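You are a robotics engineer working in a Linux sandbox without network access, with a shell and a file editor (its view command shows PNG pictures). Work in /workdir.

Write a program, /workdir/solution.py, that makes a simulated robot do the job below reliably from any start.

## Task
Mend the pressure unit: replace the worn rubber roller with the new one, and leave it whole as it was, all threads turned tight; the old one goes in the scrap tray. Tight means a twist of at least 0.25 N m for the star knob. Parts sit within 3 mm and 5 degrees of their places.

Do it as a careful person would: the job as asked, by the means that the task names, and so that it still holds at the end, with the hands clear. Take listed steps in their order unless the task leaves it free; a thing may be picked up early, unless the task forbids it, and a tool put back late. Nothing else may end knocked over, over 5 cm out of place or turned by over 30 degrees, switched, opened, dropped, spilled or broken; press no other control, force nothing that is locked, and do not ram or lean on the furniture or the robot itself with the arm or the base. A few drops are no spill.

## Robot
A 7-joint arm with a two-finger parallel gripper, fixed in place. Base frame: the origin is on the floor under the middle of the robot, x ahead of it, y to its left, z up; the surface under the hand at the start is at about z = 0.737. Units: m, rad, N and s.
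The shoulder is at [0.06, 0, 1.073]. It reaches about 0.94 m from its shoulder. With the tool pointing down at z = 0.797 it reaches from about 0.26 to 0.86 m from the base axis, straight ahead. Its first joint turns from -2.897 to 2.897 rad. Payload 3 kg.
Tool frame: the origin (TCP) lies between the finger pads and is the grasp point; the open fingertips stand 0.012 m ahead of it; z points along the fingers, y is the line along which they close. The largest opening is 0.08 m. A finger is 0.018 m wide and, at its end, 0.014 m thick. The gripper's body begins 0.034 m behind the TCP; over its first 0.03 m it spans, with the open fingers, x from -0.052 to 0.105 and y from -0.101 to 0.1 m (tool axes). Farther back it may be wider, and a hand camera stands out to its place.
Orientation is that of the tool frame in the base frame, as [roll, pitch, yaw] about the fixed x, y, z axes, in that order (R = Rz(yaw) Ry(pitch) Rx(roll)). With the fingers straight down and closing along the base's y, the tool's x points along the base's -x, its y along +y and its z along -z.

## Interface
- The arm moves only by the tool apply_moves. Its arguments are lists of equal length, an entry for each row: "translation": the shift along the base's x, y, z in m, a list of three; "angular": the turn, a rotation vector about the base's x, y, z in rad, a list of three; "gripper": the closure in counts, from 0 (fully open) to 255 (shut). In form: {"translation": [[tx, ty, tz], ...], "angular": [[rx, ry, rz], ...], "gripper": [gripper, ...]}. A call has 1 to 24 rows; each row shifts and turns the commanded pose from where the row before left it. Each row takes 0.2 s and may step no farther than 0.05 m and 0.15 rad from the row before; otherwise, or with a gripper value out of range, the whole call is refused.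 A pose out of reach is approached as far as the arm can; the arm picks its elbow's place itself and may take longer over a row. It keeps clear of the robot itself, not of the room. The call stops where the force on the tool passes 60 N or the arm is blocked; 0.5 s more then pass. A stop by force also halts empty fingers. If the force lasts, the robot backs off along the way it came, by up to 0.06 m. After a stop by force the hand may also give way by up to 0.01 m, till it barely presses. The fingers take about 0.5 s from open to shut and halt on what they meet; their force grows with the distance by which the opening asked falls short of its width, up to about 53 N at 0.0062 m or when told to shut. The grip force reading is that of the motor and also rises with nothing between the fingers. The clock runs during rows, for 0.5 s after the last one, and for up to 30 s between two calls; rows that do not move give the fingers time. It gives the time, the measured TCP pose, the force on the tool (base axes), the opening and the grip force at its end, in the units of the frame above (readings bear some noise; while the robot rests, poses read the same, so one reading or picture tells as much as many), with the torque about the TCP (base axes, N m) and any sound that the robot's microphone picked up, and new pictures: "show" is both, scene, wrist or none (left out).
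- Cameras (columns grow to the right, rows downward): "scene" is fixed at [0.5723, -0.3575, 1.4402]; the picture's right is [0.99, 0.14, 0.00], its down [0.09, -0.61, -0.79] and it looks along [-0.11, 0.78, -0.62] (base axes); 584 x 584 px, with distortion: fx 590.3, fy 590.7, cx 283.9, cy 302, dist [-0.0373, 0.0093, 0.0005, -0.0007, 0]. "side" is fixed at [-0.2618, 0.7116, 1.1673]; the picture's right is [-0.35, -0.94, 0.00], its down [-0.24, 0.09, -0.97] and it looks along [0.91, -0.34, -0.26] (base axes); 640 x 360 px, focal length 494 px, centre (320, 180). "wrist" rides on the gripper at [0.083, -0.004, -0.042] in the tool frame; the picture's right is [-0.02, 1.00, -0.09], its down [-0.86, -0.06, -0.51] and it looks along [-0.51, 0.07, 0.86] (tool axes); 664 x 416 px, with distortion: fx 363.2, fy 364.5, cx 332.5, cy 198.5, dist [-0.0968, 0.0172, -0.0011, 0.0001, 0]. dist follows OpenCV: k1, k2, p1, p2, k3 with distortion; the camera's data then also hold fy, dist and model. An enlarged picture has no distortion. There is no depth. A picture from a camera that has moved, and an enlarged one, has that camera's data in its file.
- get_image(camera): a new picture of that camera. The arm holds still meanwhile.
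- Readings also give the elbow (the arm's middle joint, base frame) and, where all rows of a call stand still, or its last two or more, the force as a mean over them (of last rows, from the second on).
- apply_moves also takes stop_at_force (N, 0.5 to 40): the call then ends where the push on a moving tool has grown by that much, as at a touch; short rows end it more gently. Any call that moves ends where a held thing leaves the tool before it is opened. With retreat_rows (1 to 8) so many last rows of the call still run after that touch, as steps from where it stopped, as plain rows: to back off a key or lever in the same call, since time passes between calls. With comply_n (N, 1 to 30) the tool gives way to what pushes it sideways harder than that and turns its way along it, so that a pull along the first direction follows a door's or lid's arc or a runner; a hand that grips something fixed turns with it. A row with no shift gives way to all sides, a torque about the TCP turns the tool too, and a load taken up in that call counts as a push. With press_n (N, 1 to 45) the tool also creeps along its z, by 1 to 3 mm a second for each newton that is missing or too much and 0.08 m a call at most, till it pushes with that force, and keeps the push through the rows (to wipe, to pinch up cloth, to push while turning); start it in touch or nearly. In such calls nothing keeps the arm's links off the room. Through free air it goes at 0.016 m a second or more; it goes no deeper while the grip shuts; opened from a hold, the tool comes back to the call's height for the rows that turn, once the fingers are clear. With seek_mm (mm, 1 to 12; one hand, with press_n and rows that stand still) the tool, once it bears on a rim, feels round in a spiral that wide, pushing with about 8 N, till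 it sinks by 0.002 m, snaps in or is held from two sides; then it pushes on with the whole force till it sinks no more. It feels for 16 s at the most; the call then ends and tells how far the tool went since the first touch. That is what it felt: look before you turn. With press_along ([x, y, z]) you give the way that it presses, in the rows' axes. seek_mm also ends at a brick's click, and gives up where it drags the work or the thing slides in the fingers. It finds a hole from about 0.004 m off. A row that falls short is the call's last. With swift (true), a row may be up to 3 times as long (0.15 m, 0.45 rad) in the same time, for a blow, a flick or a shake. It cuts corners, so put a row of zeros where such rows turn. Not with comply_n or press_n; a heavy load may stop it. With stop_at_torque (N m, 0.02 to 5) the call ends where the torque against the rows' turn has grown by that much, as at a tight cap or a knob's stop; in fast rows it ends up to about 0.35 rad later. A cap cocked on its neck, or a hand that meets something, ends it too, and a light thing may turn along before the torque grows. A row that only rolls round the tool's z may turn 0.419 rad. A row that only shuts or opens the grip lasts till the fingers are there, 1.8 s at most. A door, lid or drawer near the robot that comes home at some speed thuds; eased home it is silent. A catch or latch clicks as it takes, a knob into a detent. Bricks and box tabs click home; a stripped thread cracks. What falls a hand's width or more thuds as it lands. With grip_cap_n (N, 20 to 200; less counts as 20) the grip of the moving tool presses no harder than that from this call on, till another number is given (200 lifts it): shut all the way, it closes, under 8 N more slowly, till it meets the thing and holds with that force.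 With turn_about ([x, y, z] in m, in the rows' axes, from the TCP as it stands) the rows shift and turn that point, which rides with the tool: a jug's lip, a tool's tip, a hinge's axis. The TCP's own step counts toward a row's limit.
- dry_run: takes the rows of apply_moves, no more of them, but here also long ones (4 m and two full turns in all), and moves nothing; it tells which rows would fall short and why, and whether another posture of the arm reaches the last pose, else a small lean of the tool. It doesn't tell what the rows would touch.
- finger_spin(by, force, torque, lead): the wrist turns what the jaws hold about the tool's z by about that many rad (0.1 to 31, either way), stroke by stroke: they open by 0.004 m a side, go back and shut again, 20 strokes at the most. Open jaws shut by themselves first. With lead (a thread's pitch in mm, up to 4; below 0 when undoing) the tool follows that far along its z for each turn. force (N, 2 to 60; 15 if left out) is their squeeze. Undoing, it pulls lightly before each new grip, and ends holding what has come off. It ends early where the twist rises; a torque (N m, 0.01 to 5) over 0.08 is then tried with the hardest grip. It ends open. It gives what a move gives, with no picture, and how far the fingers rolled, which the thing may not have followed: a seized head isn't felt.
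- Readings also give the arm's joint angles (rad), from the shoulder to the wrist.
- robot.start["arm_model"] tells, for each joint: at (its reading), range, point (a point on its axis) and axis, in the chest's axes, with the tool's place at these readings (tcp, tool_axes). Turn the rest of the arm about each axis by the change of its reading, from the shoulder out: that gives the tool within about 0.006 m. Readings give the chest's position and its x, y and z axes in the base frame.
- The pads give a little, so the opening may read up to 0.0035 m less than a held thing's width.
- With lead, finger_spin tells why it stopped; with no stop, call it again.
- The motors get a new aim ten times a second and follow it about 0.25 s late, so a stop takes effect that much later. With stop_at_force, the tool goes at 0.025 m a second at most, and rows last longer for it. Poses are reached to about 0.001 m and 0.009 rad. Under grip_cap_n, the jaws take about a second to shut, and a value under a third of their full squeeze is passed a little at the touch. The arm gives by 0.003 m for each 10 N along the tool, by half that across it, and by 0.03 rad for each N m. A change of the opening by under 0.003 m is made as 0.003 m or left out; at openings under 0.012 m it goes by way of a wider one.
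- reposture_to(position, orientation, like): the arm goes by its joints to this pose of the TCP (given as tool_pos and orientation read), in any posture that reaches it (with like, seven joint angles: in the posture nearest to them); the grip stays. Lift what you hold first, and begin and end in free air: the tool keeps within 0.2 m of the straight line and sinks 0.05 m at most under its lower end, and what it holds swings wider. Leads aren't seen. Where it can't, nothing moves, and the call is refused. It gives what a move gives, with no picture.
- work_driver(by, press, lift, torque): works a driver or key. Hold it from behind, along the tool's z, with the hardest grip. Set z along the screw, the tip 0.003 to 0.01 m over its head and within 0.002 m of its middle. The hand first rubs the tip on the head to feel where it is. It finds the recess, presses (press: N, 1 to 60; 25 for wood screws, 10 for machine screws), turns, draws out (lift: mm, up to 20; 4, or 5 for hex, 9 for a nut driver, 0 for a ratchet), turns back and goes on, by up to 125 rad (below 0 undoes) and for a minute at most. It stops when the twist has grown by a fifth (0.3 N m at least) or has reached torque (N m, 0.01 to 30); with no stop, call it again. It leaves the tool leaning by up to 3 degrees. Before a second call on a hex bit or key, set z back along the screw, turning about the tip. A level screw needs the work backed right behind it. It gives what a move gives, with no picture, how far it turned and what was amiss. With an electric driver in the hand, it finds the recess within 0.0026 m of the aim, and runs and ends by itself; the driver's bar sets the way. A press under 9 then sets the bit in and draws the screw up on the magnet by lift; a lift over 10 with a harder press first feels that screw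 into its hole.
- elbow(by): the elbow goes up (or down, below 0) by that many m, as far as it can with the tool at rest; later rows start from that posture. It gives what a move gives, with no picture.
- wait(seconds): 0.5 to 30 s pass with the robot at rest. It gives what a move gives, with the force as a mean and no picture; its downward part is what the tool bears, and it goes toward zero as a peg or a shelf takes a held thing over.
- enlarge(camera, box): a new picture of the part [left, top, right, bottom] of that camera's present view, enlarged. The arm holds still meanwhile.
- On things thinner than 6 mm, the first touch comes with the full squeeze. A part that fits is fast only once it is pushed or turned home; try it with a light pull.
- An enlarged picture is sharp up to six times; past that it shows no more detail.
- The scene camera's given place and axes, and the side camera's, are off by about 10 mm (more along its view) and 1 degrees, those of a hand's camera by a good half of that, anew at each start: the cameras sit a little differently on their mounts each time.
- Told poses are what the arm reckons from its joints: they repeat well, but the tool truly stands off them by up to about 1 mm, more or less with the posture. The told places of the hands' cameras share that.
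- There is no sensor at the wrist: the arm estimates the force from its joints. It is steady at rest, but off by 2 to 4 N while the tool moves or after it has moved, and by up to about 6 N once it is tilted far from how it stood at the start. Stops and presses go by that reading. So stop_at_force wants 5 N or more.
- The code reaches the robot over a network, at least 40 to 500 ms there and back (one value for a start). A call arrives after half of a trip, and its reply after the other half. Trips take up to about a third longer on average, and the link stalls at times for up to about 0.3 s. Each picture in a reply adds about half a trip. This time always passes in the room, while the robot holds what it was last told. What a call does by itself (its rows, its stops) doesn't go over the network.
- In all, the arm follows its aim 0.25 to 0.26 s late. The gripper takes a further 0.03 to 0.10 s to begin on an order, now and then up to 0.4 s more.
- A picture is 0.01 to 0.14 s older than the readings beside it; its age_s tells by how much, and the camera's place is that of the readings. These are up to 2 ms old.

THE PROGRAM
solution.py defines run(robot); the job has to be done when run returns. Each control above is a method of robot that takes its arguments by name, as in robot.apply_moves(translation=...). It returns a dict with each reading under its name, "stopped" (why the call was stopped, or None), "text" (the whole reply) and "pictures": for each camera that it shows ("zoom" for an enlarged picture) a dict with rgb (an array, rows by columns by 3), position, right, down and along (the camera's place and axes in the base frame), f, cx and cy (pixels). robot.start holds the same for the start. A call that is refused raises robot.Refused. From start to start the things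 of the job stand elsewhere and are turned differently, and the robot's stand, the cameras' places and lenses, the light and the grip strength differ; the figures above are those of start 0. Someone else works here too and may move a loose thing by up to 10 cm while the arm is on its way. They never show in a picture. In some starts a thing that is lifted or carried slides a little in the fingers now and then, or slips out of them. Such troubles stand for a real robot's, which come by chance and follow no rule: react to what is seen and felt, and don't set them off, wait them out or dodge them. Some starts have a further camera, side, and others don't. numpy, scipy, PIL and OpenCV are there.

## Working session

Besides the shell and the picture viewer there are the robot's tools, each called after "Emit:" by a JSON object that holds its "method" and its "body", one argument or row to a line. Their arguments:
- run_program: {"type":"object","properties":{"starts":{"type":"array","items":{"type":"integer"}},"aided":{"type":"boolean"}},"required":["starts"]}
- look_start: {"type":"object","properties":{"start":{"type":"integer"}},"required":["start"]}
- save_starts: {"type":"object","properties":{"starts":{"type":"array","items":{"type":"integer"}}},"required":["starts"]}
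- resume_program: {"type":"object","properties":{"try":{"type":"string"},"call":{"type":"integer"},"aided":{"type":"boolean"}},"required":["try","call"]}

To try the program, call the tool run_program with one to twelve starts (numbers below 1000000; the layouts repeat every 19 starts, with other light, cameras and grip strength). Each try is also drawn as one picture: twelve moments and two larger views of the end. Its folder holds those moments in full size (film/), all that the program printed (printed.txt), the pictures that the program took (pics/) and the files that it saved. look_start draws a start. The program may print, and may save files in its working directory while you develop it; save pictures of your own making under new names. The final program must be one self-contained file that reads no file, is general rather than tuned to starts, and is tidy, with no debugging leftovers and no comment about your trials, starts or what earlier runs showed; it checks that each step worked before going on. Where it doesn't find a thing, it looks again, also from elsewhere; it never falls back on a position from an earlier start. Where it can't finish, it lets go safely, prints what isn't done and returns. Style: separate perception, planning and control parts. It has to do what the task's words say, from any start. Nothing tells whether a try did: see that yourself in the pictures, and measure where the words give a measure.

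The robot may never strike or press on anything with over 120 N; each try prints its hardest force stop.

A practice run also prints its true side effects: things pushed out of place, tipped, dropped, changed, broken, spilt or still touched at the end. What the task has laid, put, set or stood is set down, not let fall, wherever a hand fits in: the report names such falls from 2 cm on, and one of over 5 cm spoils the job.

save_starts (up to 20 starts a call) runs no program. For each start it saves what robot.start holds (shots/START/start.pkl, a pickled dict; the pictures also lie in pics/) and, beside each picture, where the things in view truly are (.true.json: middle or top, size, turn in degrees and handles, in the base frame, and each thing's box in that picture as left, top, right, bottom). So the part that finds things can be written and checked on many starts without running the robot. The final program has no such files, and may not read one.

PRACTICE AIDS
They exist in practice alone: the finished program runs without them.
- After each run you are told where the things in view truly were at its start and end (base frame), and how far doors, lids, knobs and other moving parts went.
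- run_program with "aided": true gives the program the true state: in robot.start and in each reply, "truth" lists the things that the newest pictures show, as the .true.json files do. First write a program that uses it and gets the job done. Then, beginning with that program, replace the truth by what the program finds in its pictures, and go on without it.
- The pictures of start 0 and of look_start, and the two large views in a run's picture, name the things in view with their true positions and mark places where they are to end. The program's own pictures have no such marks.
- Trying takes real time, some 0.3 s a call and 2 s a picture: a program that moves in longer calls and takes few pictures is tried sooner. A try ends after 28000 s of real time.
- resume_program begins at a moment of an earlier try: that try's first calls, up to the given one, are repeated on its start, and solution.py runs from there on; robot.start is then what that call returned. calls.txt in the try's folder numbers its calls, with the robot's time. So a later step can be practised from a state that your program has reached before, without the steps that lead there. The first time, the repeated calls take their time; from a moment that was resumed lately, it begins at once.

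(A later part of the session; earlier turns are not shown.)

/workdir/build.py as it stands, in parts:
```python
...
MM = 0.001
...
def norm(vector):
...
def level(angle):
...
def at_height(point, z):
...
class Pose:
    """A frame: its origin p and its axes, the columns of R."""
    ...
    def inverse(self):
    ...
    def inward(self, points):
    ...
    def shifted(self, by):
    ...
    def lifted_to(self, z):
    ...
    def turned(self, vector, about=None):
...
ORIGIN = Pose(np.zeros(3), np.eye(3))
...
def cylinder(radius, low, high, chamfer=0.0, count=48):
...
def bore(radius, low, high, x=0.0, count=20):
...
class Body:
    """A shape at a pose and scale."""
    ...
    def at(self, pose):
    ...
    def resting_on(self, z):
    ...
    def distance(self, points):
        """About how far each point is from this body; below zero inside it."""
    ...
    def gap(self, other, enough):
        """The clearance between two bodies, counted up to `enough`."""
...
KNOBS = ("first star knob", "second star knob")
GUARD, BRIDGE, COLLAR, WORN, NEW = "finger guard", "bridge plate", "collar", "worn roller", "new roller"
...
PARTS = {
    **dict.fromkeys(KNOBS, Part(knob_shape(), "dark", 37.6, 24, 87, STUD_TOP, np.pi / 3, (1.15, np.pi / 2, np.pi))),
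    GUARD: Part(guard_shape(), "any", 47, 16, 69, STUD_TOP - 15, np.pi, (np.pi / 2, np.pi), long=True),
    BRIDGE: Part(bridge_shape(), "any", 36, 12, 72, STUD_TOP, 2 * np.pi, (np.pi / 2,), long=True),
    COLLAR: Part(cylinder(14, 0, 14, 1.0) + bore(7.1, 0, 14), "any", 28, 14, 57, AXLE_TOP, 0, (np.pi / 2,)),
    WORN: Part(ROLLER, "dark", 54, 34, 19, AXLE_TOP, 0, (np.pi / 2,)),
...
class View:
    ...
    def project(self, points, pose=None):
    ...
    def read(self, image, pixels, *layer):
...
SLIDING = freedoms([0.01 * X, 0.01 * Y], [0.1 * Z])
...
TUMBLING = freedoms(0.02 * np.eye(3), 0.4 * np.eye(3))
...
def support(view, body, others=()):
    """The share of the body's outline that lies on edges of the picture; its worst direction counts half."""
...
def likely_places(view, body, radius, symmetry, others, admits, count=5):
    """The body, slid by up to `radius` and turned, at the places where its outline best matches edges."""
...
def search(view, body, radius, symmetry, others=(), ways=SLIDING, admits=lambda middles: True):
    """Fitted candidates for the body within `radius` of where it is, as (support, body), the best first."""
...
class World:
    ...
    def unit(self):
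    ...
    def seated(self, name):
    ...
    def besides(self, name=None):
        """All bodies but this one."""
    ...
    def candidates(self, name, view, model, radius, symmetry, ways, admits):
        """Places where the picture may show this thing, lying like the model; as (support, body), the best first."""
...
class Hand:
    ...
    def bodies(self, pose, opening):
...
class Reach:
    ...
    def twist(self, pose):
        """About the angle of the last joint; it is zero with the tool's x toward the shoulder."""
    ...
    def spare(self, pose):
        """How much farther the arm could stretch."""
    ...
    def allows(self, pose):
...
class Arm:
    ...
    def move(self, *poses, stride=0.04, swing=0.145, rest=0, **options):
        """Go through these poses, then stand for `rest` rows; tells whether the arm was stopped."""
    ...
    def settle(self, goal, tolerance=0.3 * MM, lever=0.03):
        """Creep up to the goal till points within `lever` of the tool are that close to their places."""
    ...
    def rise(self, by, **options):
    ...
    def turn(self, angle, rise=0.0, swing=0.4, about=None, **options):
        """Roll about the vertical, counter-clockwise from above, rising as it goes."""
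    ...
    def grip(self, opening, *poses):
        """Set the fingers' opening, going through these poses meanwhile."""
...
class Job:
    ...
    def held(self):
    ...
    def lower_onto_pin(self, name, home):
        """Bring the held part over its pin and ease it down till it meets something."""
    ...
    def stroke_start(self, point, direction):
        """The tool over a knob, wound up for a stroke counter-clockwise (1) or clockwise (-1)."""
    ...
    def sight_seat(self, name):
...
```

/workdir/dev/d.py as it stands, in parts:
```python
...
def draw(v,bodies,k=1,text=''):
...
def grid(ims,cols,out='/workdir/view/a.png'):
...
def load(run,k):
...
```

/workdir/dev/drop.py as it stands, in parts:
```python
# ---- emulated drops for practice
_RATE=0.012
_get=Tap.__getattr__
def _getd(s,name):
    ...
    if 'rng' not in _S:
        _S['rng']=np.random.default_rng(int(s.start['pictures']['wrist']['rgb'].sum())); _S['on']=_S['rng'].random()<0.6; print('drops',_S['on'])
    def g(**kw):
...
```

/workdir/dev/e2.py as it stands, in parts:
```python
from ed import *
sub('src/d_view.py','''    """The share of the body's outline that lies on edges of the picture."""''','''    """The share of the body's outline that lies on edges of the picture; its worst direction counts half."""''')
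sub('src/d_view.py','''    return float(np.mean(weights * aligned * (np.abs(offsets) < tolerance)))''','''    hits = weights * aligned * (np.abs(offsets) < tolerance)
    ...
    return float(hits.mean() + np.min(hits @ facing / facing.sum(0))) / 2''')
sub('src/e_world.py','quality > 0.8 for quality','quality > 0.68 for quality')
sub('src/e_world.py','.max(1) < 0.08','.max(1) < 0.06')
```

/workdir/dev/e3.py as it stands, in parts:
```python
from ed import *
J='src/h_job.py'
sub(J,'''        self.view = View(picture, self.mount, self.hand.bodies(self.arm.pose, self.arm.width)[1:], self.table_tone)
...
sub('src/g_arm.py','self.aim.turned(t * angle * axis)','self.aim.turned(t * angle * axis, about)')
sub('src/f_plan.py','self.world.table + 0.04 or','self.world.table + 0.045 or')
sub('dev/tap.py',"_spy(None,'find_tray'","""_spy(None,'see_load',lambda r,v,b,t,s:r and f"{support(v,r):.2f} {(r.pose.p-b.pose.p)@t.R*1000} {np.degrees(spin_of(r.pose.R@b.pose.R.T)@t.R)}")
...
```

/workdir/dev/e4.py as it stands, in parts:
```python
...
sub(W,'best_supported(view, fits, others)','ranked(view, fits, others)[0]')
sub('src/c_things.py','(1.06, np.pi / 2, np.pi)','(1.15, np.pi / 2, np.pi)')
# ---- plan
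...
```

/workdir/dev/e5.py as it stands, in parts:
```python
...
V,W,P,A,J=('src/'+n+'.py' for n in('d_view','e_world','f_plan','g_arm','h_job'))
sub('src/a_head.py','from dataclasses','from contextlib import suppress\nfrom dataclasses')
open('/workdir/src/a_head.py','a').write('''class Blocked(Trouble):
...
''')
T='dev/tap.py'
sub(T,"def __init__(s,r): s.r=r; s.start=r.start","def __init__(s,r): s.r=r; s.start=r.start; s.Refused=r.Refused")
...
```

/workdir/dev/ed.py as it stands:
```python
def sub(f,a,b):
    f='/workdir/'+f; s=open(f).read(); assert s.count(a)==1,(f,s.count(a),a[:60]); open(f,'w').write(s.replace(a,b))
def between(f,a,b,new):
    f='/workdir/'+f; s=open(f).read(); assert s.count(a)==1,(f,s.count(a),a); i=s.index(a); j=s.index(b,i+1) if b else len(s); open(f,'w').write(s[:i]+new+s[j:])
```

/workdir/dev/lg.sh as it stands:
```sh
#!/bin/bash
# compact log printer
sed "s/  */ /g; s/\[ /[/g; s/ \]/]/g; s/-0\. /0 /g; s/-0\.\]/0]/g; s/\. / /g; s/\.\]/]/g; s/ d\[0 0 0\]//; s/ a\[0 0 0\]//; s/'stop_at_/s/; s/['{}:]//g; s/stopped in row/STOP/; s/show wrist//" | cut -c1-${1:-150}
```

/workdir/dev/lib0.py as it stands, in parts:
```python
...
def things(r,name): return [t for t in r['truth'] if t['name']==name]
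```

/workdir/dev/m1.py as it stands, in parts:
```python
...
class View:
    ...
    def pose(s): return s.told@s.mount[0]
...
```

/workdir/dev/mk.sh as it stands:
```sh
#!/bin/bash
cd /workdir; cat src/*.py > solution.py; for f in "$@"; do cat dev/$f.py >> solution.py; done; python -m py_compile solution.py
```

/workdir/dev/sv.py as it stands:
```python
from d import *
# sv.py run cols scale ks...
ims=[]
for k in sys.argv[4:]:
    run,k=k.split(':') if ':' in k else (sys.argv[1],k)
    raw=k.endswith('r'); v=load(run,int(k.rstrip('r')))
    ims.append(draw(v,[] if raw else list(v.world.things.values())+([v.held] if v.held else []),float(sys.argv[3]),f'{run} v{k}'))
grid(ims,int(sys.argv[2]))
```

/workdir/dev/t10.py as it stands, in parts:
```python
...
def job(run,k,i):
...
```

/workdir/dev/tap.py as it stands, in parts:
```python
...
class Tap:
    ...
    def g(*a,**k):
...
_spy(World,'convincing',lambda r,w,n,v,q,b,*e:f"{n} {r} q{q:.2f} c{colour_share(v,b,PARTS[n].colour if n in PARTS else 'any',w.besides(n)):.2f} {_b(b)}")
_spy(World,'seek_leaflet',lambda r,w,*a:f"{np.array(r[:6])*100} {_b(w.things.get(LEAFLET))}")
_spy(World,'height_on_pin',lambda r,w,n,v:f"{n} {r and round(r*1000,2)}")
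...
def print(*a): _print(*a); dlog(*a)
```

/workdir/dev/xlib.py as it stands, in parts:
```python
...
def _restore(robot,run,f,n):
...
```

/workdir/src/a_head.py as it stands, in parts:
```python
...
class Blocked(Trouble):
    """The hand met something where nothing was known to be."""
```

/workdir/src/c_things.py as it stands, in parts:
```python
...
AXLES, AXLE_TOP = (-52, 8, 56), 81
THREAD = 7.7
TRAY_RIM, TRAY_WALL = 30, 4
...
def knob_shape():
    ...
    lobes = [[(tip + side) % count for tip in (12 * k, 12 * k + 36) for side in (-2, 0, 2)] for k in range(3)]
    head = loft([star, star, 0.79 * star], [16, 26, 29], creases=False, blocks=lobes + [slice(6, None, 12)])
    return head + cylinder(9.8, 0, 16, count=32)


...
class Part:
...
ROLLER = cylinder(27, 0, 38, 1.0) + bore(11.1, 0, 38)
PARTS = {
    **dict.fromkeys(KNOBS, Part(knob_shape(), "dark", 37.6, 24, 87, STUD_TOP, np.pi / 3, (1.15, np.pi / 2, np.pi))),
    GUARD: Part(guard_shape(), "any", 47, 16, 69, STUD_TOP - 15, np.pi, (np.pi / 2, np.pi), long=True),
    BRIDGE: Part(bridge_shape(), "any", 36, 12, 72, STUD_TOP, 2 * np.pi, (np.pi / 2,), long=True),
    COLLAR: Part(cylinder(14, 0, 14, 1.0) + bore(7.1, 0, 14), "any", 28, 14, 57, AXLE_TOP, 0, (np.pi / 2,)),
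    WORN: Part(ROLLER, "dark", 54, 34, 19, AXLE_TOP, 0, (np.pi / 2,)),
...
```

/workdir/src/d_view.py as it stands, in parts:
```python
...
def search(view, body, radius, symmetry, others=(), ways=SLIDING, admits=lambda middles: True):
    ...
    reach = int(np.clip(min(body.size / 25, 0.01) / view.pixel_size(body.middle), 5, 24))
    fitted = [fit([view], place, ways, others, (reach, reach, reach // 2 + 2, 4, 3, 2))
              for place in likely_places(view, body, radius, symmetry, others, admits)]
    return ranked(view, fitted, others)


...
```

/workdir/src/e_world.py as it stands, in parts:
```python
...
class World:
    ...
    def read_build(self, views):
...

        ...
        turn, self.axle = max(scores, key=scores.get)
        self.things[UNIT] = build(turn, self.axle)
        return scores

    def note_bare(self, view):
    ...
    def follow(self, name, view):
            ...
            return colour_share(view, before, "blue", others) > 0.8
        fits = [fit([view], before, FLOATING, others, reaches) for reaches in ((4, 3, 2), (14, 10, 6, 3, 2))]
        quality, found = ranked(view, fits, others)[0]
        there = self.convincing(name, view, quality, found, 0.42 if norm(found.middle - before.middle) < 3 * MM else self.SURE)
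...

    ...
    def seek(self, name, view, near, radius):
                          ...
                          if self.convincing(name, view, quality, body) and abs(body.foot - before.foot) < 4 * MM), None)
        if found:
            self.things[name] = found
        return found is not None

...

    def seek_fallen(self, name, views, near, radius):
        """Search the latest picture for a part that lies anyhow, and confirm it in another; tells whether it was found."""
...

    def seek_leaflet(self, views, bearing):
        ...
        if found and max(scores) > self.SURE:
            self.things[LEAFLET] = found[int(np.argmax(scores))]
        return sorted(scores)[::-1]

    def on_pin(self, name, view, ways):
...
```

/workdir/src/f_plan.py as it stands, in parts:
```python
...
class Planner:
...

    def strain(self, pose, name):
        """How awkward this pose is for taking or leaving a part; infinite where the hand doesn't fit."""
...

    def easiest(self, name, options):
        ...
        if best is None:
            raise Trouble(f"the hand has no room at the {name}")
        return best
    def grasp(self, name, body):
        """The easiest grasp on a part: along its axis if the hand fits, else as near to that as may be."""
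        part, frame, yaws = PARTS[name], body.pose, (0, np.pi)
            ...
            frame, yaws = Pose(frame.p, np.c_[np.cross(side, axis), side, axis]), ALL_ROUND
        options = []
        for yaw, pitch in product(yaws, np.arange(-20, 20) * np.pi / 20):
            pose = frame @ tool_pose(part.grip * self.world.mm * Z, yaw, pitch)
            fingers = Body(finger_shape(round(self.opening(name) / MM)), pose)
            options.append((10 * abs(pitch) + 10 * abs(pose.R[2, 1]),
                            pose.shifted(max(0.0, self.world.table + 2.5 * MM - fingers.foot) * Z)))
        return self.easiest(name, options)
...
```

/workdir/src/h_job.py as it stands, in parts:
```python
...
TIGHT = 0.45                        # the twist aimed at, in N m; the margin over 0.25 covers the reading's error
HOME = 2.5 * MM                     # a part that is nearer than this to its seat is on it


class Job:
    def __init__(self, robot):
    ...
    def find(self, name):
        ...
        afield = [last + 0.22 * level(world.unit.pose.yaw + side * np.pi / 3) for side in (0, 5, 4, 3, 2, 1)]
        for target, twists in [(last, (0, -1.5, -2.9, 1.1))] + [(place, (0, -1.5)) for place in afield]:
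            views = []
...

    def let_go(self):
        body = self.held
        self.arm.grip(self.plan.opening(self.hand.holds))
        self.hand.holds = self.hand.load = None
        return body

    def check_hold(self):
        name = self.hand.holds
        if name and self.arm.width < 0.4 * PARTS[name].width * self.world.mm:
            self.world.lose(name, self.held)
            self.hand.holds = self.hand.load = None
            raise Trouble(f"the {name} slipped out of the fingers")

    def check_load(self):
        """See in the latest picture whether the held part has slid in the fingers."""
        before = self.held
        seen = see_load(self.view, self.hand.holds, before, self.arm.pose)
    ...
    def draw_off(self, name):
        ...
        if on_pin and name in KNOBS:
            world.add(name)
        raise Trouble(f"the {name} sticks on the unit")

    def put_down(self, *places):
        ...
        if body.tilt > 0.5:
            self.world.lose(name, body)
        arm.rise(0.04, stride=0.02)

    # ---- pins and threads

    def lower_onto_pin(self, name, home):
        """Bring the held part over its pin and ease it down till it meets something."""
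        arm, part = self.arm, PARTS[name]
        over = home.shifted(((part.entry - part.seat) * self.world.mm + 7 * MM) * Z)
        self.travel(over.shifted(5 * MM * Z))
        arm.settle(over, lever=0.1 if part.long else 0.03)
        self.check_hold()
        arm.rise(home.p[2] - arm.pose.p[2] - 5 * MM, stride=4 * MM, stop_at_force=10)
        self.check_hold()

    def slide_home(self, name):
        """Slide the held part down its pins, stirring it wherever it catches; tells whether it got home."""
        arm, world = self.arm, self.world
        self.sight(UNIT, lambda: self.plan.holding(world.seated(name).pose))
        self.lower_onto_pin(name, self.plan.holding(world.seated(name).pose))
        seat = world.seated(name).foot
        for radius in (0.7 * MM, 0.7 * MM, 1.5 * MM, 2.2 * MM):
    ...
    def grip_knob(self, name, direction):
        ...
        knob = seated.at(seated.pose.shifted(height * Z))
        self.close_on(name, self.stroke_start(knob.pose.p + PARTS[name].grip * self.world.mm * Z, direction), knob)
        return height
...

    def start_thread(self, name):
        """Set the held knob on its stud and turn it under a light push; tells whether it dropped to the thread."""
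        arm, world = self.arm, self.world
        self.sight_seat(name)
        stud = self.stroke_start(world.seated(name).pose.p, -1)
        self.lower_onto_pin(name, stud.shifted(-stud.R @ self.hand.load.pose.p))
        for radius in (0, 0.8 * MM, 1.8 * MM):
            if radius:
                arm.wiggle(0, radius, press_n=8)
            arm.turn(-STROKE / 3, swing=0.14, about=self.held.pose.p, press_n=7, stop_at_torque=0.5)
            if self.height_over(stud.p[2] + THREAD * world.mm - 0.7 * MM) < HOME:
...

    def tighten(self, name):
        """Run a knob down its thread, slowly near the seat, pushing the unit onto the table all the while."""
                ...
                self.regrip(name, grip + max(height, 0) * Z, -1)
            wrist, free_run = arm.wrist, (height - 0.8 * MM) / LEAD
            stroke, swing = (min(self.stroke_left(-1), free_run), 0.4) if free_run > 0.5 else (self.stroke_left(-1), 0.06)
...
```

```bash
cd /workdir; cat > dev/turns.py <<'E'
import re,glob,sys
for f in sorted(sum((glob.glob(f'/workdir/runs/{r}_*/log.txt') for r in sys.argv[1:]),[])):
    s=open(f).read(); sc=re.search(r'calibrate.* s(\d\.\d+)',s)
    for sec in s.split('\n==')[1:]:
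        if 'star knob' not in sec.split('\n')[0]: continue
        fit='refit' in sec.split('\n')[0]
        q=None; tot=0; ev=[]
        for l in sec.split('\n'):
            m=re.search(r' T(-?[\d.]+) w[\d.]+ q(-?[\d.]+)',l)
            if 'height_on_pin' in l: ev.append('h'+l.split()[-1])
            if not m: continue
            q2=float(m[2]); a=re.search(r' a\[(.*?)\]',l)[1].split()
            if q is not None and 'g255' in l and ('stop_at_torque' in l or (' n1 ' in l and abs(float(a[-1]))>1)): tot+=(q2-q)/6.283*1.25
            if 'stop_at_torque' in l and 'stopped' in l: ev.append(f'STOP{tot:.2f}')
            q=q2
        if fit: print(f.split('/')[-2],sc[1],f'{tot:.2f}',*ev)
E
python dev/turns.py 012 013 014
cat > dev/x1.py <<'E'
def _run(robot):
    j=_restore(robot,'014_start34','v042.pkl',381); a=j.arm; w=j.world; n=KNOBS[1]
    st=_pk.load(open('/workdir/runs/014_start34/v042.pkl','rb')); j.hand.holds=n; j.hand.load=Body(PARTS[n].shape,Pose(*st['load'][:2]),st['load'][2])
    for k in range(8):
        j.sight_seat(n); stud=j.stroke_start(w.seated(n).pose.p,-1); off=(2+k//4*1.2)*MM*level(k*np.pi/2+k//4*0.8)
        j.lower_onto_pin(n,stud.shifted(off-stud.R@j.hand.load.pose.p)); p0=(j.held.pose.p-stud.p)*1000; t0=a.reply['clock']
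        if p0[2]>10: a.move(rest=2,press_n=8,seek_mm=4)
        print(k,off*1000,p0,(j.held.pose.p-stud.p)*1000,round(a.reply['clock']-t0,1),w.unit.pose.p*1000,(a.reply['stopped'] or '')[:60],[l[:110] for l in a.reply['text'].split('\n') if 'seek' in l or 'first touch' in l])
        a.rise(0.012,stride=0.004)
E
dev/mk.sh tap xlib x1
```

```text
013_start1 0.955 7.82 h7.37 STOP7.80 h-0.19
013_start1 0.955 7.89 h6.95 STOP7.79 h-0.98
013_start4 0.934 8.28 h7.39 STOP8.17 h-0.58
013_start4 0.934 8.17 h7.47 STOP8.09 h-0.05
013_start5 0.960 6.44 h5.77 STOP6.36 h-0.24
013_start5 0.960 5.72 h5.87 STOP5.61 h0.34
014_start34 0.997 7.38 h7.99 STOP7.36 h0.41
014_start34 0.997 8.18 h8.53 STOP3.00 STOP8.17 h-0.01
```

Emit:
{"method": "resume_program", "body": {
  "try": "014_start34",
  "call": 381,
  "aided": true
}}

```text
start 34: the program ran to its end; ended at 973 s after 112 calls; force stops 0; side effects: pu knob2 is still touched; picture: runs/018_start34/film.png
truly, at the start (base frame, m): new roller middle [0.732, 0.25, 0.756], turned -48.0 degrees; steel roller middle [0.557, 0.362, 0.782], turned -36.0 degrees; steel roller middle [0.595, 0.334, 0.782], turned -36.0 degrees; bridge plate middle [0.55, 0.367, 0.815], turned -36.0 degrees; finger guard middle [0.55, 0.367, 0.815], turned -36.0 degrees; star knob middle [0.472, 0.425, 0.838], turned -36.0 degrees; star knob middle [0.629, 0.309, 0.839], turned 102.0 degrees; worn rubber roller middle [0.509, 0.398, 0.775], turned -36.0 degrees; scrap top [0.807, 0.093, 0.742], turned -50.0 degrees; roller base middle [0.55, 0.367, 0.787], turned -36.0 degrees
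truly, at the end (base frame, m): new roller middle [0.496, 0.406, 0.775], turned 14.0 degrees; steel roller middle [0.543, 0.369, 0.782], turned -38.0 degrees; steel roller middle [0.581, 0.34, 0.782], turned -38.0 degrees; bridge plate middle [0.537, 0.374, 0.815], turned -38.0 degrees; finger guard middle [0.537, 0.374, 0.815], turned -38.0 degrees; star knob middle [0.46, 0.434, 0.838], turned 33.0 degrees; star knob middle [0.614, 0.316, 0.854], turned 2.0 degrees; worn rubber roller middle [0.8, 0.082, 0.761], turned -5.0 degrees; scrap top [0.809, 0.093, 0.742], turned -50.0 degrees; roller base middle [0.537, 0.374, 0.787], turned -38.0 degrees; roller leaflet middle [0.851, 0.487, 0.87], turned -50.0 degrees; scrap tray middle [0.809, 0.093, 0.753], turned -50.0 degrees
0 [2. 0. 0.] [ 2.6 -0.6 12.4] [-5.9  1.2  7.4] 17.3 [554.9 369.4 738.3]  ['the tool went since the first touch: [-0.0083, 0.0013, -0.005]']
1 [0. 2. 0.] [-0.5  2.6 12.5] [-5.4  3.   7.5] 17.2 [550.7 372.3 738.3]  ['the tool went since the first touch: [-0.0053, 0.0006, -0.0049]']
2 [-2.  0.  0.] [-2.6 -0.2  7.7] [-2.6 -0.2  7.7] 0.0 [546.4 374.9 738.3] stopped in row 5: the force on the tool changed by as much a []
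3 [-0. -2.  0.] [-0.2 -2.8 12.4] [-0.5 -5.5  7.4] 17.1 [545.9 374.5 738.3]  ['the tool went since the first touch: [-0.0002, -0.0029, -0.005]']
4 [2.2 2.3 0. ] [ 2.8  2.2 13.8] [-3.6  6.3  8.8] 17.2 [546.8 369.5 738.3]  ['the tool went since the first touch: [-0.0059, 0.0043, -0.005]']
5 [-2.3  2.2  0. ] [-2.4  3.  13.9] [-1.2  2.2  8.8] 17.3 [543.2 373.5 738.3]  ['the tool went since the first touch: [0.0014, -0.0005, -0.0051]']
6 [-2.2 -2.3  0. ] [-2.6 -1.4  8.8] [-2.6 -1.4  8.8] 0.0 [543.7 373.5 738.3] stopped in row 5: the force on the tool changed by as much a []
7 [ 2.3 -2.2  0. ] [ 2.6 -1.7 13.8] [-6.5  0.5  8.6] 17.2 [543.4 372.3 738.3]  ['the tool went since the first touch: [-0.0086, 0.0022, -0.005]']
cpu 5 calls 493 pics 16
```

```bash
cd /workdir; python -c "
from PIL import Image
im=Image.open('runs/014_start34/film.png'); im.crop((100,600,1280,1000)).save('view/a.png')"
```

```text
(no output)
```

View /workdir/view/a.png

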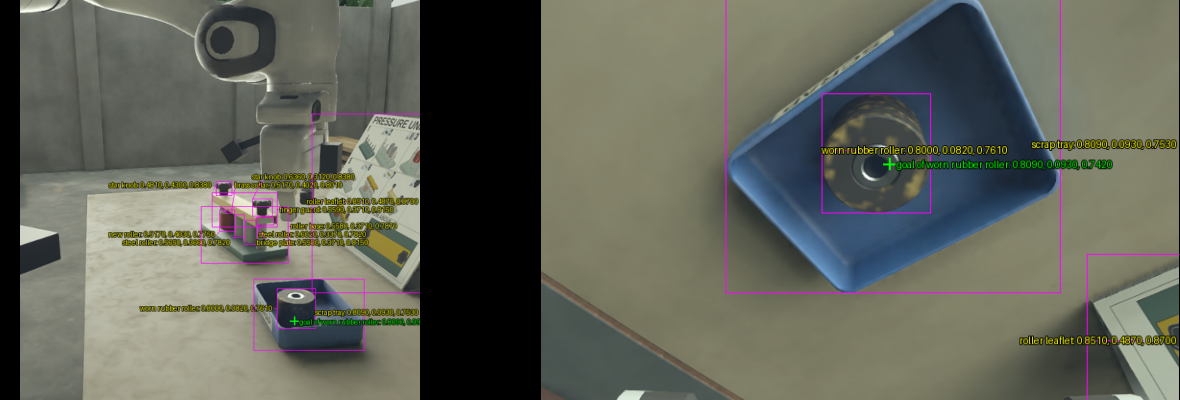

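```bash
cd /workdir; sed -n '/  v33/,/seek_fallen/p' runs/014_start26/log.txt | dev/lg.sh 150; cd dev; python sv.py 014_start26 2 0.8 33 34
```

```text
 v33 
 #248 t515 n11 d[104.5 31.5 0] a[0 0 85.9] g0 -> p[436.1 314.5 959.2] y-44.8 F[-1.5 0.2 1.8] T0.01 w79.9 q-1.66 
 #249 t516 n1 g0  -> p[435.8 314.5 959.3] y-45.0 F[-1.3 0.3 1.7] T0.01 w79.9 q-1.66 
 v34 
 * convincing collar False q0.22 c1.00 [426.1 459.9 787.4] y-35.29 t5.6 s0.969
 * convincing collar False q0.13 c1.00 [430.7 453.1 795.9] y-36.43 t13.8 s0.969
 * convincing collar False q0.27 c1.00 [301.4 363 738.7] y-35.33 t3.4 s0.969
 * convincing collar True q0.55 c1.00 [473.5 425.9 792] y-34.57 t18.5 s0.969
 * convincing collar False q0.28 c1.00 [508.8 394.7 798.7] y-35.20 t13.3 s0.969
 * convincing collar False q0.10 c1.00 [395.8 449.1 810.4] y117.16 t90.9 s0.969
 * convincing collar False q0.20 c1.00 [407.9 455.7 808.1] y-63.76 t89.6 s0.969
 * convincing collar False q0.00 c1.00 [515.5 406.1 797.1] y-2.90 t99.1 s0.969
 * convincing collar False q0.00 c1.00 [514.7 392.7 795] y177.27 t83.5 s0.969
 * seek_fallen collar True [473.5 428 798.5] [473.5 425.9 792] y-34.57 t18.5 s0.969 TRUE [([0.37, 0.357, 0.74], 0)]
```

View /workdir/view/a.png

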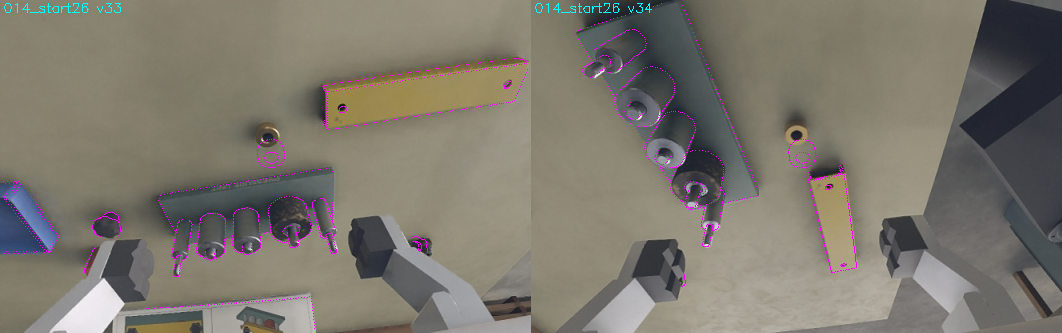

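```bash
cd /workdir/dev; cat > t14.py <<'E'
from t10 import *
v,w,h,p=job('014_start26',34,7); v0=load('014_start26',33)
n=COLLAR; near=at_height(w.things[n].middle,w.table); others=w.besides(n)
model=Body(PARTS[n].shape,Pose(near,w.unit.pose.R),w.unit.scale).resting_on(w.table)
for V in (v,v0):
    V.neutral=v.neutral
    print([b.pose.p*1000 for b in likely_places(V,model,0.17,0,others,lambda m:True)])
    print([(round(q,2),b.pose.p*1000) for q,b in w.candidates(n,V,model,0.17,0,TUMBLING,w.near_table)])
    t=model.at(Pose(np.array([.37,.357,w.table]),np.eye(3))); f=fit([V],t,SLIDING); print(support(V,t),support(V,f),f.pose.p*1000)
E
python t14.py
```

```text
[array([372.14, 353.24, 733.42]), array([299.2 , 362.36, 733.42]), array([283.25, 396.55, 733.42]), array([246.78, 455.81, 733.42]), array([237.66, 243.84, 733.42])]
[(0.5, array([370.43, 354.16, 727.56])), (0.37, array([298.63, 364.44, 734.98])), (0.09, array([441.74, 376.16, 733.82])), (0.05, array([257.63, 226.05, 731.88]))]
0.5744226945137566 0.8954762058922187 [369.44 355.87 733.42]
[array([367.75, 357.97, 733.42]), array([285.62, 383.07, 733.42]), array([294.74, 394.48, 733.42]), array([509.21, 314.62, 733.42]), array([235.42, 437.83, 733.42])]
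[(0.93, array([369.77, 357.01, 731.16])), (0.11, array([508.59, 314.08, 732.26]))]
0.7062983897984982 0.9325252145787488 [369.02 356.1  733.42]
```

```bash
cd /workdir/dev; cat > e6.py <<'E'
from ed import *
sub('src/a_head.py','"""The hand met something where nothing was known to be."""','"""Something is in the way, so the things may not be where they are believed to be."""')
sub('src/c_things.py','[16, 26, 29], creases','[16.7, 26.7, 29.7], creases')
sub('src/c_things.py','cylinder(9.8, 0, 16, count=32)','cylinder(9.8, 0, 16.7, count=32)')
sub('src/c_things.py','37.6, 24, 87, STUD_TOP','37.6, 24.5, 86.6, STUD_TOP')
sub('src/c_things.py','THREAD = 7.7','THREAD = 8')
sub('src/f_plan.py','''raise Trouble(f"the hand has no room''','''raise Blocked(f"the hand has no room''')
sub('src/f_plan.py','''        options = []
        for yaw, pitch in product(yaws, np.arange(-20, 20) * np.pi / 20):
            pose = frame @ tool_pose(part.grip * self.world.mm * Z, yaw, pitch)
''','''        options = []
        for yaw, pitch in product(yaws, np.arange(-20, 20) * np.pi / 20):
            pose = frame @ tool_pose(self.grip_height(name) * Z, yaw, pitch)
''')
sub('src/f_plan.py','''    def strain(self''','''    def grip_height(self, name):
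        """How high over a part's foot it is gripped; the fingertips stay off whatever it rests on."""
        return max(PARTS[name].grip * self.world.mm, FINGERTIP + 2.5 * MM)

    def strain(self''')
sub('src/h_job.py','PARTS[name].grip * self.world.mm * Z','self.plan.grip_height(name) * Z')
# search of fallen parts
sub('src/d_view.py','''    fitted = [fit([view], place, ways, others, (reach, reach, reach // 2 + 2, 4, 3, 2))
              for place in likely_places(view, body, radius, symmetry, others, admits)]
    return ranked(view, fitted, others)
''','''    reaches, fitted = (reach, reach, reach // 2 + 2, 4, 3, 2), []
    for place in likely_places(view, body, radius, symmetry, others, admits):
        slid = fit([view], place, SLIDING, others, reaches)
        fits = [fit([view], place, ways, others, reaches), fit([view], slid, ways, others, (3, 2))]
        fitted.append(ranked(view, fits, others)[0][1])
    return ranked(view, fitted, others)
''')
between('src/e_world.py','    def seek_fallen(','        if found:\n            standing','''    def has_room(self, name, body):
        """Whether a part could be there: not sunk into the table or into other things."""
        depth = min(other.distance(body.skin).min() for other in self.besides(name))
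        return body.foot > self.table - 5 * MM and depth > -3 * MM

    def seek_fallen(self, name, views, near, radius):
        """Search the latest picture for a part that lies anyhow, and confirm it in another; tells whether it was found.

        A weak match is taken only once several pictures have shown no better one.
        """
        *earlier, view = views
        best, found = 0.9 - 0.1 * len(views), None
        for batch in self.fallen_candidates(name, view, near, radius):
            for (_, guess), second in product([entry for entry in batch[:2] if entry[0] > best - 0.2], earlier):
                quality, body = triangulate(view, second, guess, self.besides(name))
                if self.has_room(name, body) and self.convincing(name, view, quality, body, best):
                    best, found = quality, body
            if best > 0.75:
                break
''')
sub('src/h_job.py','[(place, (0, -1.5)) for place in afield]','[(place, (0, -1.5, -2.9)) for place in afield]')
# release
between('src/h_job.py','    def let_go(self):','    def check_hold','''    def let_go(self):
        """Open the fingers, lift them off the part and feel that they are empty; gives the part as it was left."""
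        arm, name, place, body = self.arm, self.hand.holds, self.arm.pose, self.held
        for rock in (0, 0.06, -0.06, 0.12, -0.12):
            arm.grip(self.plan.opening(name))
            if rock:
                print(f"The {name} clings to a finger; setting it back and rocking it free.")
                arm.move(place.turned(rock * place.R[:, 1]), stride=5 * MM, stop_at_force=10)
            arm.rise(0.045, stride=0.02)
            arm.grip(0)
            if arm.width < 5 * MM:
                arm.opening, self.hand.holds, self.hand.load = self.plan.opening(name), None, None
                return body
        raise Trouble(f"the {name} clings to a finger")

''')
sub('src/h_job.py','''            self.world.lose(name, body)
        arm.rise(0.04, stride=0.02)
''','''            self.world.lose(name, body)
''')
sub('src/h_job.py','''            world.add(name)
            self.arm.rise(0.04, stride=0.02)
''','''            world.add(name)
''')
between('src/h_job.py','    def lower_onto_pin','    def slide_home','''    def lower_onto_pin(self, name, home):
        """Ease the held part down onto its pin; where it lands on the tip, try a little aside. Tells whether it went on."""
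        arm, part, mm = self.arm, PARTS[name], self.world.mm
        over = home.shifted(((part.entry - part.seat) * mm + 7 * MM) * Z)
        self.travel(over.shifted(5 * MM * Z))
        arm.settle(over, lever=0.1 if part.long else 0.03)
        for aside in PECKS:
            if aside.any():
                arm.rise(3 * MM)
                arm.move(over.shifted(aside).lifted_to(arm.aim.p[2]))
            arm.rise(home.p[2] - arm.pose.p[2] - 5 * MM, stride=4 * MM, stop_at_force=10)
            if self.height_over(self.world.table + part.entry * mm - 2 * HOME) < HOME:
                return True
        return False

''')
sub('src/h_job.py','''        self.lower_onto_pin(name, self.plan.holding(world.seated(name).pose))
''','''        if not self.lower_onto_pin(name, self.plan.holding(world.seated(name).pose)):
            return False
''')
between('src/h_job.py','    def start_thread','    def tighten','''    def start_thread(self, name):
        """Set the held knob on its stud and turn it a little under a light push; tells whether it went on."""
        self.sight_seat(name)
        stud = self.stroke_start(self.world.seated(name).pose.p, -1)
        if not self.lower_onto_pin(name, stud.shifted(-stud.R @ self.hand.load.pose.p)):
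            return False
        self.arm.turn(-STROKE / 3, swing=0.14, about=self.held.pose.p, press_n=7, stop_at_torque=0.5)
        return True

''')
sub('src/h_job.py','(height - 0.8 * MM) / LEAD','(height - 1.4 * MM) / LEAD')
sub('src/h_job.py','''HOME = 2.5 * MM                     # a part that is nearer than this to its seat is on it
''','''HOME = 2.5 * MM                     # a part that is nearer than this to its seat is on it
PECKS = [np.zeros(3)] + [radius * MM * level(first + k * np.pi / 3)
                         for radius, first in ((1.4, 0), (2.6, np.pi / 6)) for k in (0, 2, 4, 1, 3, 5)]
''')
sub('src/e_world.py','''        self.things[UNIT] = build(turn, self.axle)
        return scores
''','''        self.things[UNIT] = build(turn, self.axle)
''')
sub('src/e_world.py','''            self.things[LEAFLET] = found[int(np.argmax(scores))]
        return sorted(scores)[::-1]
''','''            self.things[LEAFLET] = found[int(np.argmax(scores))]
''')
sub('dev/tap.py','{np.array(r[:6])*100} ','')
E
python e6.py; cat > t14.py <<'E'
from t10 import *
v,w,h,p=job('014_start26',34,7); v0=load('014_start26',33); v0.neutral=v.neutral
n=COLLAR; near=at_height(w.things[n].middle,w.table); t=time.time()
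print(w.seek_fallen(n,[v0,v],near,0.17),w.things[n].pose.p,time.time()-t)
# dry planning of the whole job
for r in sorted(glob.glob('/workdir/runs/01[34]_*')):
    r=r.split('/')[-1]; i=int(r.split('start')[1])%19
    v,w,h,p=job(r,8,i); out=[]; t=time.time()
    try:
        for n in (*KNOBS,GUARD,BRIDGE,COLLAR,WORN):
            b=w.body(n); g=p.grasp(n,b); h.take(n,b,g); w.remove(n)
            pl=p.scrap_places() if n==WORN else [p.parking(b)]; tool=p.holding(*pl); w.things[n]=h.load.at(tool@h.load.pose); h.holds=h.load=None
            out.append(int(np.degrees(np.arccos(-min(g.R[2,2],1).clip(-1))))+int(np.degrees(np.arccos(-tool.R[2,2].clip(-1)))))
        for n in (NEW,COLLAR,BRIDGE,GUARD,*KNOBS):
            b=w.body(n); g=p.grasp(n,b); h.take(n,b,g); w.remove(n); tool=p.holding(w.seated(n).pose); w.add(n); h.holds=h.load=None
            out.append(int(np.degrees(np.arccos(-g.R[2,2].clip(-1))))+int(np.degrees(np.arccos(-tool.R[2,2].clip(-1)))))
    except Trouble as e: out.append(str(e))
    print(r,round(w.unit.scale,3),w.axle,out,round(time.time()-t),flush=True)
E
python t14.py
```

```text
False [0.37 0.35 0.78] 7.0778257846832275
013_start1 0.955 -52 [0, 0, 0, 0, 0, 0, 0, 0, 0, 0, 0, 0] 3
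013_start12 0.949 -52 [0, 0, 0, 0, 0, 5, 0, 0, 0, 0, 0, 0] 1
013_start2 0.953 -52 [0, 0, 0, 0, 0, 11, 0, 0, 0, 0, 0, 0] 1
013_start3 0.991 -52 [0, 0, 0, 0, 0, 6, 0, 0, 'the hand has no room at the bridge plate'] 2
013_start4 0.934 -52 [0, 0, 0, 0, 0, 0, 0, 0, 0, 0, 0, 0] 2
013_start5 0.96 -52 [0, 0, 0, 0, 0, 0, 0, 0, 0, 0, 0, 0] 1
013_start6 0.948 -52 [0, 0, 0, 0, 0, 0, 0, 0, 0, 0, 0, 0] 1
013_start9 0.984 -52 [0, 0, 0, 0, 0, 12, 17, 0, 0, 0, 0, 0] 2Traceback (most recent call last):
  File "/workdir/dev/t14.py", line 12, in <module>
    pl=p.scrap_places() if n==WORN else [p.parking(b)]; tool=p.holding(*pl); w.things[n]=h.load.at(tool@h.load.pose); h.holds=h.load=None
       ~~~~~~~~~~~~~~^^
  File "/workdir/build.py", line 1081, in scrap_places
    tray = self.world.things[TRAY]
           ~~~~~~~~~~~~~~~~~^^^^^^
KeyError: 'scrap tray'
```

```bash
cd /workdir/dev; cat > t15.py <<'E'
from t10 import *
v,w,h,p=job('014_start26',34,7); v0=load('014_start26',33); v0.neutral=v.neutral
n=COLLAR; near=at_height(w.things[n].middle,w.table); others=w.besides(n)
model=Body(PARTS[n].shape,Pose(near,w.unit.pose.R),w.unit.scale).resting_on(w.table)
c=w.candidates(n,v,model,0.17,0,TUMBLING,w.near_table); print([(round(q,2),b.pose.p*1000) for q,b in c])
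q,b=triangulate(v,v0,c[0][1],others); print(q,b.pose.p*1000,b.tilt)
pl=likely_places(v,model,0.17,0,others,lambda m:True)[0]
for R in ((5,5,4,4,3,2),(8,8,6,4,3,2),(3,3,2)):
    f=fit([v],pl,SLIDING,others,R); print(R,f.pose.p*1000,support(v,f))
t=model.at(Pose(np.array([.3694,.3559,w.table]),np.eye(3)))
c0=v.project(t.middle).astype(int); ims=[draw(v,[b],6)[6*(c0[1]-25):6*(c0[1]+25),6*(c0[0]-25):6*(c0[0]+25)] for b in (pl,c[0][1],t)]; grid(ims,3)
v,w,h,p=job('013_start3',8,3)
for n in (*KNOBS,GUARD,BRIDGE,COLLAR):
    b=w.body(n); g=p.grasp(n,b); h.take(n,b,g); w.remove(n)
    tool=p.holding(p.parking(b)); w.things[n]=h.load.at(tool@h.load.pose); h.holds=h.load=None
    print(n,w.unit.pose.inward(tool.p),p.reach.spare(tool),p.reach.twist(tool))
b=w.body(BRIDGE)
for yaw in (0,np.pi):
    pose=b.pose@tool_pose(14.5*MM*Z,yaw); palm,f=h.bodies(pose,p.opening(BRIDGE))[:2]
    print(p.reach.allows(pose),p.strain(pose,BRIDGE),[(n[:4],round(x.gap(o,.012)*1000,1)) for x in (palm,f) for n,o in w.things.items() if x.gap(o,.012)<.012])
g=p.grasp(BRIDGE,b); print(p.reach.twist(g)); h.take(BRIDGE,b,g); tool=w.seated(BRIDGE).pose@h.load.pose.inverse(); print(p.reach.twist(tool),p.reach.least_twist,p.reach.most_twist)
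E
python t15.py
```

```text
[(0.5, array([370.43, 354.16, 727.56])), (0.38, array([297.02, 365.23, 733.43])), (0.09, array([441.74, 376.16, 733.82])), (0.05, array([257.63, 226.05, 731.88]))]
0.3249791369291196 [369.74 354.93 725.81] 0.03616628555960577
(5, 5, 4, 4, 3, 2) [372.09 352.55 733.42] 0.36562043747007683
(8, 8, 6, 4, 3, 2) [369.42 355.83 733.42] 0.8961701707065838
(3, 3, 2) [372.15 352.56 733.42] 0.3520516870044397
first star knob [-0.2  -0.02  0.02] 0.09573865323235653 -0.6859977533738855
second star knob [ 0.2  -0.08  0.02] 0.17804607926145744 -0.5230551611081902
finger guard [-0.36 -0.1   0.02] 0.08934259995632621 -0.9503938630158357
bridge plate [ 0.38 -0.04  0.01] 0.07396680134152522 -2.064615850129699
collar [-0.18 -0.1   0.01] 0.1738485579546325 -0.4084583356228544
True 0.0499384829453037 [('brid', 6.2)]
True 0.044309310706403676 [('brid', 6.2)]
1.076976803460095
1.6363089306227785 -3.14774 1.57694
```

View /workdir/view/a.png

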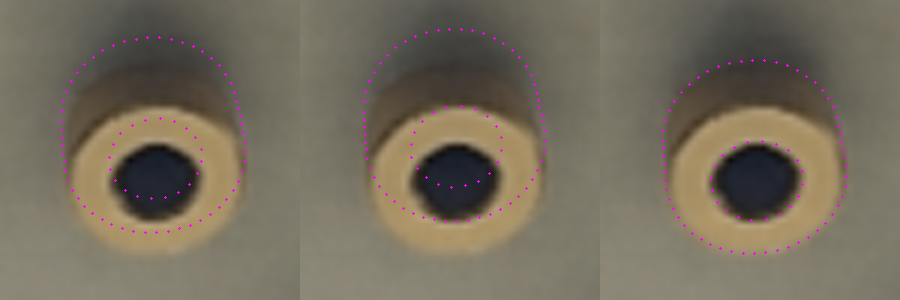

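```bash
cd /workdir/dev; cat > e7.py <<'E'
from ed import *
sub('src/c_things.py','cylinder(14, 0, 14, 1.0) + bore(7.1, 0, 14)','cylinder(13.9, 0.2, 13.8) + bore(7.1, 0, 14)')
sub('src/d_view.py','slid = fit([view], place, SLIDING, others, reaches)','slid = fit([view], place, SLIDING, others, (reach + 3, *reaches))')
sub('src/f_plan.py','''            options.append((10 * abs(pitch) + 10 * abs(pose.R[2, 1]),
''','''            unfit = part.long and not self.reach.allows(self.world.seated(name).pose @ tool_pose(ORIGIN.p, yaw))
            options.append((10 * abs(pitch) + 10 * abs(pose.R[2, 1]) + 3 * unfit,
''')
sub('src/f_plan.py','"""The easiest grasp on a part: along its axis if the hand fits, else as near to that as may be."""',
 '"""The easiest grasp with which a part can be fitted: along its axis, or as near to that as the hand gets."""')
sub('src/e_world.py','''        fits = [fit([view], before, FLOATING, others, reaches) for reaches in ((4, 3, 2), (14, 10, 6, 3, 2))]
''','''        fits = [fit([view], before.at(before.pose.turned(turn * Z)), FLOATING, others, reaches)
                for turn in ((0, np.pi) if name == BRIDGE else (0,)) for reaches in ((4, 3, 2), (14, 10, 6, 3, 2))]
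''')
E
python e7.py; sed -i "s/v,w,h,p=job(r,8,i); out=\[\]; t=time.time()/k=8\n    while TRAY not in load(r,k).world.things: k+=1\n    v,w,h,p=job(r,k,i); out=[]; t=time.time()/" t14.py; python t14.py
cat > t15.py <<'E'
from t10 import *
old=cylinder(14, 0, 14, 1.0) + bore(7.1, 0, 14)
for r in sorted(glob.glob('/workdir/runs/01[34]_*')):
    r=r.split('/')[-1]; out=[]
    for f in sorted(glob.glob(f'/workdir/runs/{r}/v*.pkl'))[17:]:
        st=pickle.load(open(f,'rb'))
        if st['holds']!=COLLAR and COLLAR not in st['things']: continue
        v=load(r,int(f[-7:-4])); b=v.held if v.holds==COLLAR else v.world.things[COLLAR]
        if norm(b.middle-v.tool.p)>0.1: continue
        a=[fit([v],x,FLOATING,(),(6,4,3,2)) for x in (replace(b,shape=old),b)]
        out.append(f"{support(v,a[0]):.2f}>{support(v,a[1]):.2f}/{norm(a[0].pose.p-a[1].pose.p)*1000:.1f}")
    if out: print(r,*out)
E
python t15.py
```

```text
True [0.37 0.36 0.73] 0.6625034809112549
013_start1 0.955 -52 [0, 0, 0, 0, 0, 0, 0, 0, 0, 0, 0, 0] 3
013_start12 0.949 -52 [0, 0, 0, 0, 0, 5, 0, 0, 0, 0, 0, 0] 1
013_start2 0.953 -52 [0, 0, 0, 0, 0, 11, 0, 0, 0, 0, 0, 0] 1
013_start3 0.991 -52 [0, 0, 0, 0, 0, 6, 0, 0, 0, 0, 0, 0] 2
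013_start4 0.934 -52 [0, 0, 0, 0, 0, 0, 0, 0, 0, 0, 0, 0] 2
013_start5 0.96 -52 [0, 0, 0, 0, 0, 0, 0, 0, 0, 0, 0, 0] 1
013_start6 0.948 -52 [0, 0, 0, 0, 0, 0, 0, 0, 0, 0, 0, 0] 1
013_start9 0.984 -52 [0, 0, 0, 0, 0, 12, 17, 0, 0, 0, 0, 0] 2
014_start19 0.931 -52 [0, 0, 0, 0, 0, 0, 0, 0, 0, 0, 0, 0] 2
014_start21 0.944 -52 [0, 0, 0, 0, 0, 12, 0, 0, 0, 0, 0, 0] 3
014_start23 0.933 -52 [0, 0, 0, 0, 0, 0, 0, 0, 0, 0, 0, 0] 1
014_start26 0.969 -52 [0, 0, 0, 0, 0, 0, 0, 0, 0, 0, 0, 0] 1
014_start27 0.942 -52 [0, 0, 0, 0, 0, 0, 0, 0, 0, 0, 0, 0] 1
014_start29 0.927 -52 [0, 0, 0, 0, 0, 20, 0, 0, 0, 0, 0, 0] 2
014_start30 0.932 -52 [0, 0, 0, 0, 0, 0, 0, 0, 0, 0, 0, 0] 2
014_start32 0.96 -52 [0, 0, 0, 0, 0, 0, 0, 0, 0, 0, 0, 0] 2
014_start33 0.951 -52 [0, 0, 0, 0, 0, 0, 0, 0, 0, 0, 0, 0] 1
014_start34 0.997 -52 [0, 0, 0, 0, 0, 0, 0, 0, 0, 0, 0, 0] 2
013_start1 0.85>1.00/0.9 0.88>0.45/0.5 1.00>1.00/0.9
013_start12 0.87>0.52/0.6
013_start2 0.93>0.80/1.9
013_start3 0.80>0.59/0.7
013_start4 0.86>0.72/0.8 0.91>0.57/0.5 0.78>0.62/1.3
013_start5 0.86>0.76/1.8 1.00>0.72/0.7 0.86>0.73/1.5
013_start6 0.88>0.80/0.6 0.90>0.53/0.3 0.80>0.83/0.5
013_start9 0.95>0.74/2.5
014_start26 0.84>0.50/1.0 0.87>0.57/0.3 0.94>0.57/1.5
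014_start34 1.00>1.00/0.9 0.92>0.74/0.6 1.00>1.00/0.8
```

```bash
cd /workdir/dev; cat > t15.py <<'E'
from t10 import *
base=cylinder(14, 0, 14, 1.0) + bore(7.1, 0, 14)
V=[base]+[base+bore(r,14-z,z,count=36) for r,z in ((12.6,14),(13,14),(13.4,14))]
S=[]
for r in sorted(glob.glob('/workdir/runs/01[34]_*')):
    r=r.split('/')[-1]
    for f in sorted(glob.glob(f'/workdir/runs/{r}/v*.pkl'))[17:]:
        st=pickle.load(open(f,'rb'))
        if st['holds']!=COLLAR and COLLAR not in st['things']: continue
        v=load(r,int(f[-7:-4])); b=v.held if v.holds==COLLAR else v.world.things[COLLAR]
        if norm(b.middle-v.tool.p)>0.1: continue
        b=fit([v],replace(b,shape=base),FLOATING,(),(6,4,3,2))
        S.append([v.holds==COLLAR]+[support(v,fit([v],replace(b,shape=s),FLOATING,(),(3,2))) for s in V])
S=np.array(S)
for k in (0,1): print(k,S[S[:,0]==k].mean(0),S[S[:,0]==k].min(0))
E
python t15.py
```

```text
0 [0.   0.92 0.89 0.92 0.89] [0.   0.87 0.83 0.87 0.82]
1 [1.   0.89 0.88 0.91 0.91] [1.   0.78 0.79 0.83 0.82]
```

```bash
cd /workdir/dev; python - <<'E'
from ed import *
sub('src/c_things.py','    COLLAR: Part(cylinder(13.9, 0.2, 13.8) + bore(7.1, 0, 14), "any"','    COLLAR: Part(RING, "any"')
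sub('src/c_things.py','PARTS = {','RING = cylinder(14, 0, 14, 1.0) + bore(13.1, 0, 14, count=36) + bore(7.1, 0, 14)\nPARTS = {')
E
python t14.py | head -2; cd ..; sed -i 's/_RATE=0.012/_RATE=0.006/; s/<0.6; print/<0.5; print/; s/_S.get(.drops.,0)<5/_S.get("drops",0)<3/' dev/drop.py; dev/mk.sh tap drop
```

```text
True [0.37 0.36 0.73] 0.6903059482574463
013_start1 0.955 -52 [0, 0, 0, 0, 0, 0, 0, 0, 0, 0, 0, 0] 2
Traceback (most recent call last):
  File "/workdir/dev/t14.py", line 20, in <module>
    print(r,round(w.unit.scale,3),w.axle,out,round(time.time()-t),flush=True)
    ~~~~~^^^^^^^^^^^^^^^^^^^^^^^^^^^^^^^^^^^^^^^^^^^^^^^^^^^^^^^^^^^^^^^^^^^^
BrokenPipeError: [Errno 32] Broken pipe
Exception ignored on flushing sys.stdout:
BrokenPipeError: [Errno 32] Broken pipe
```

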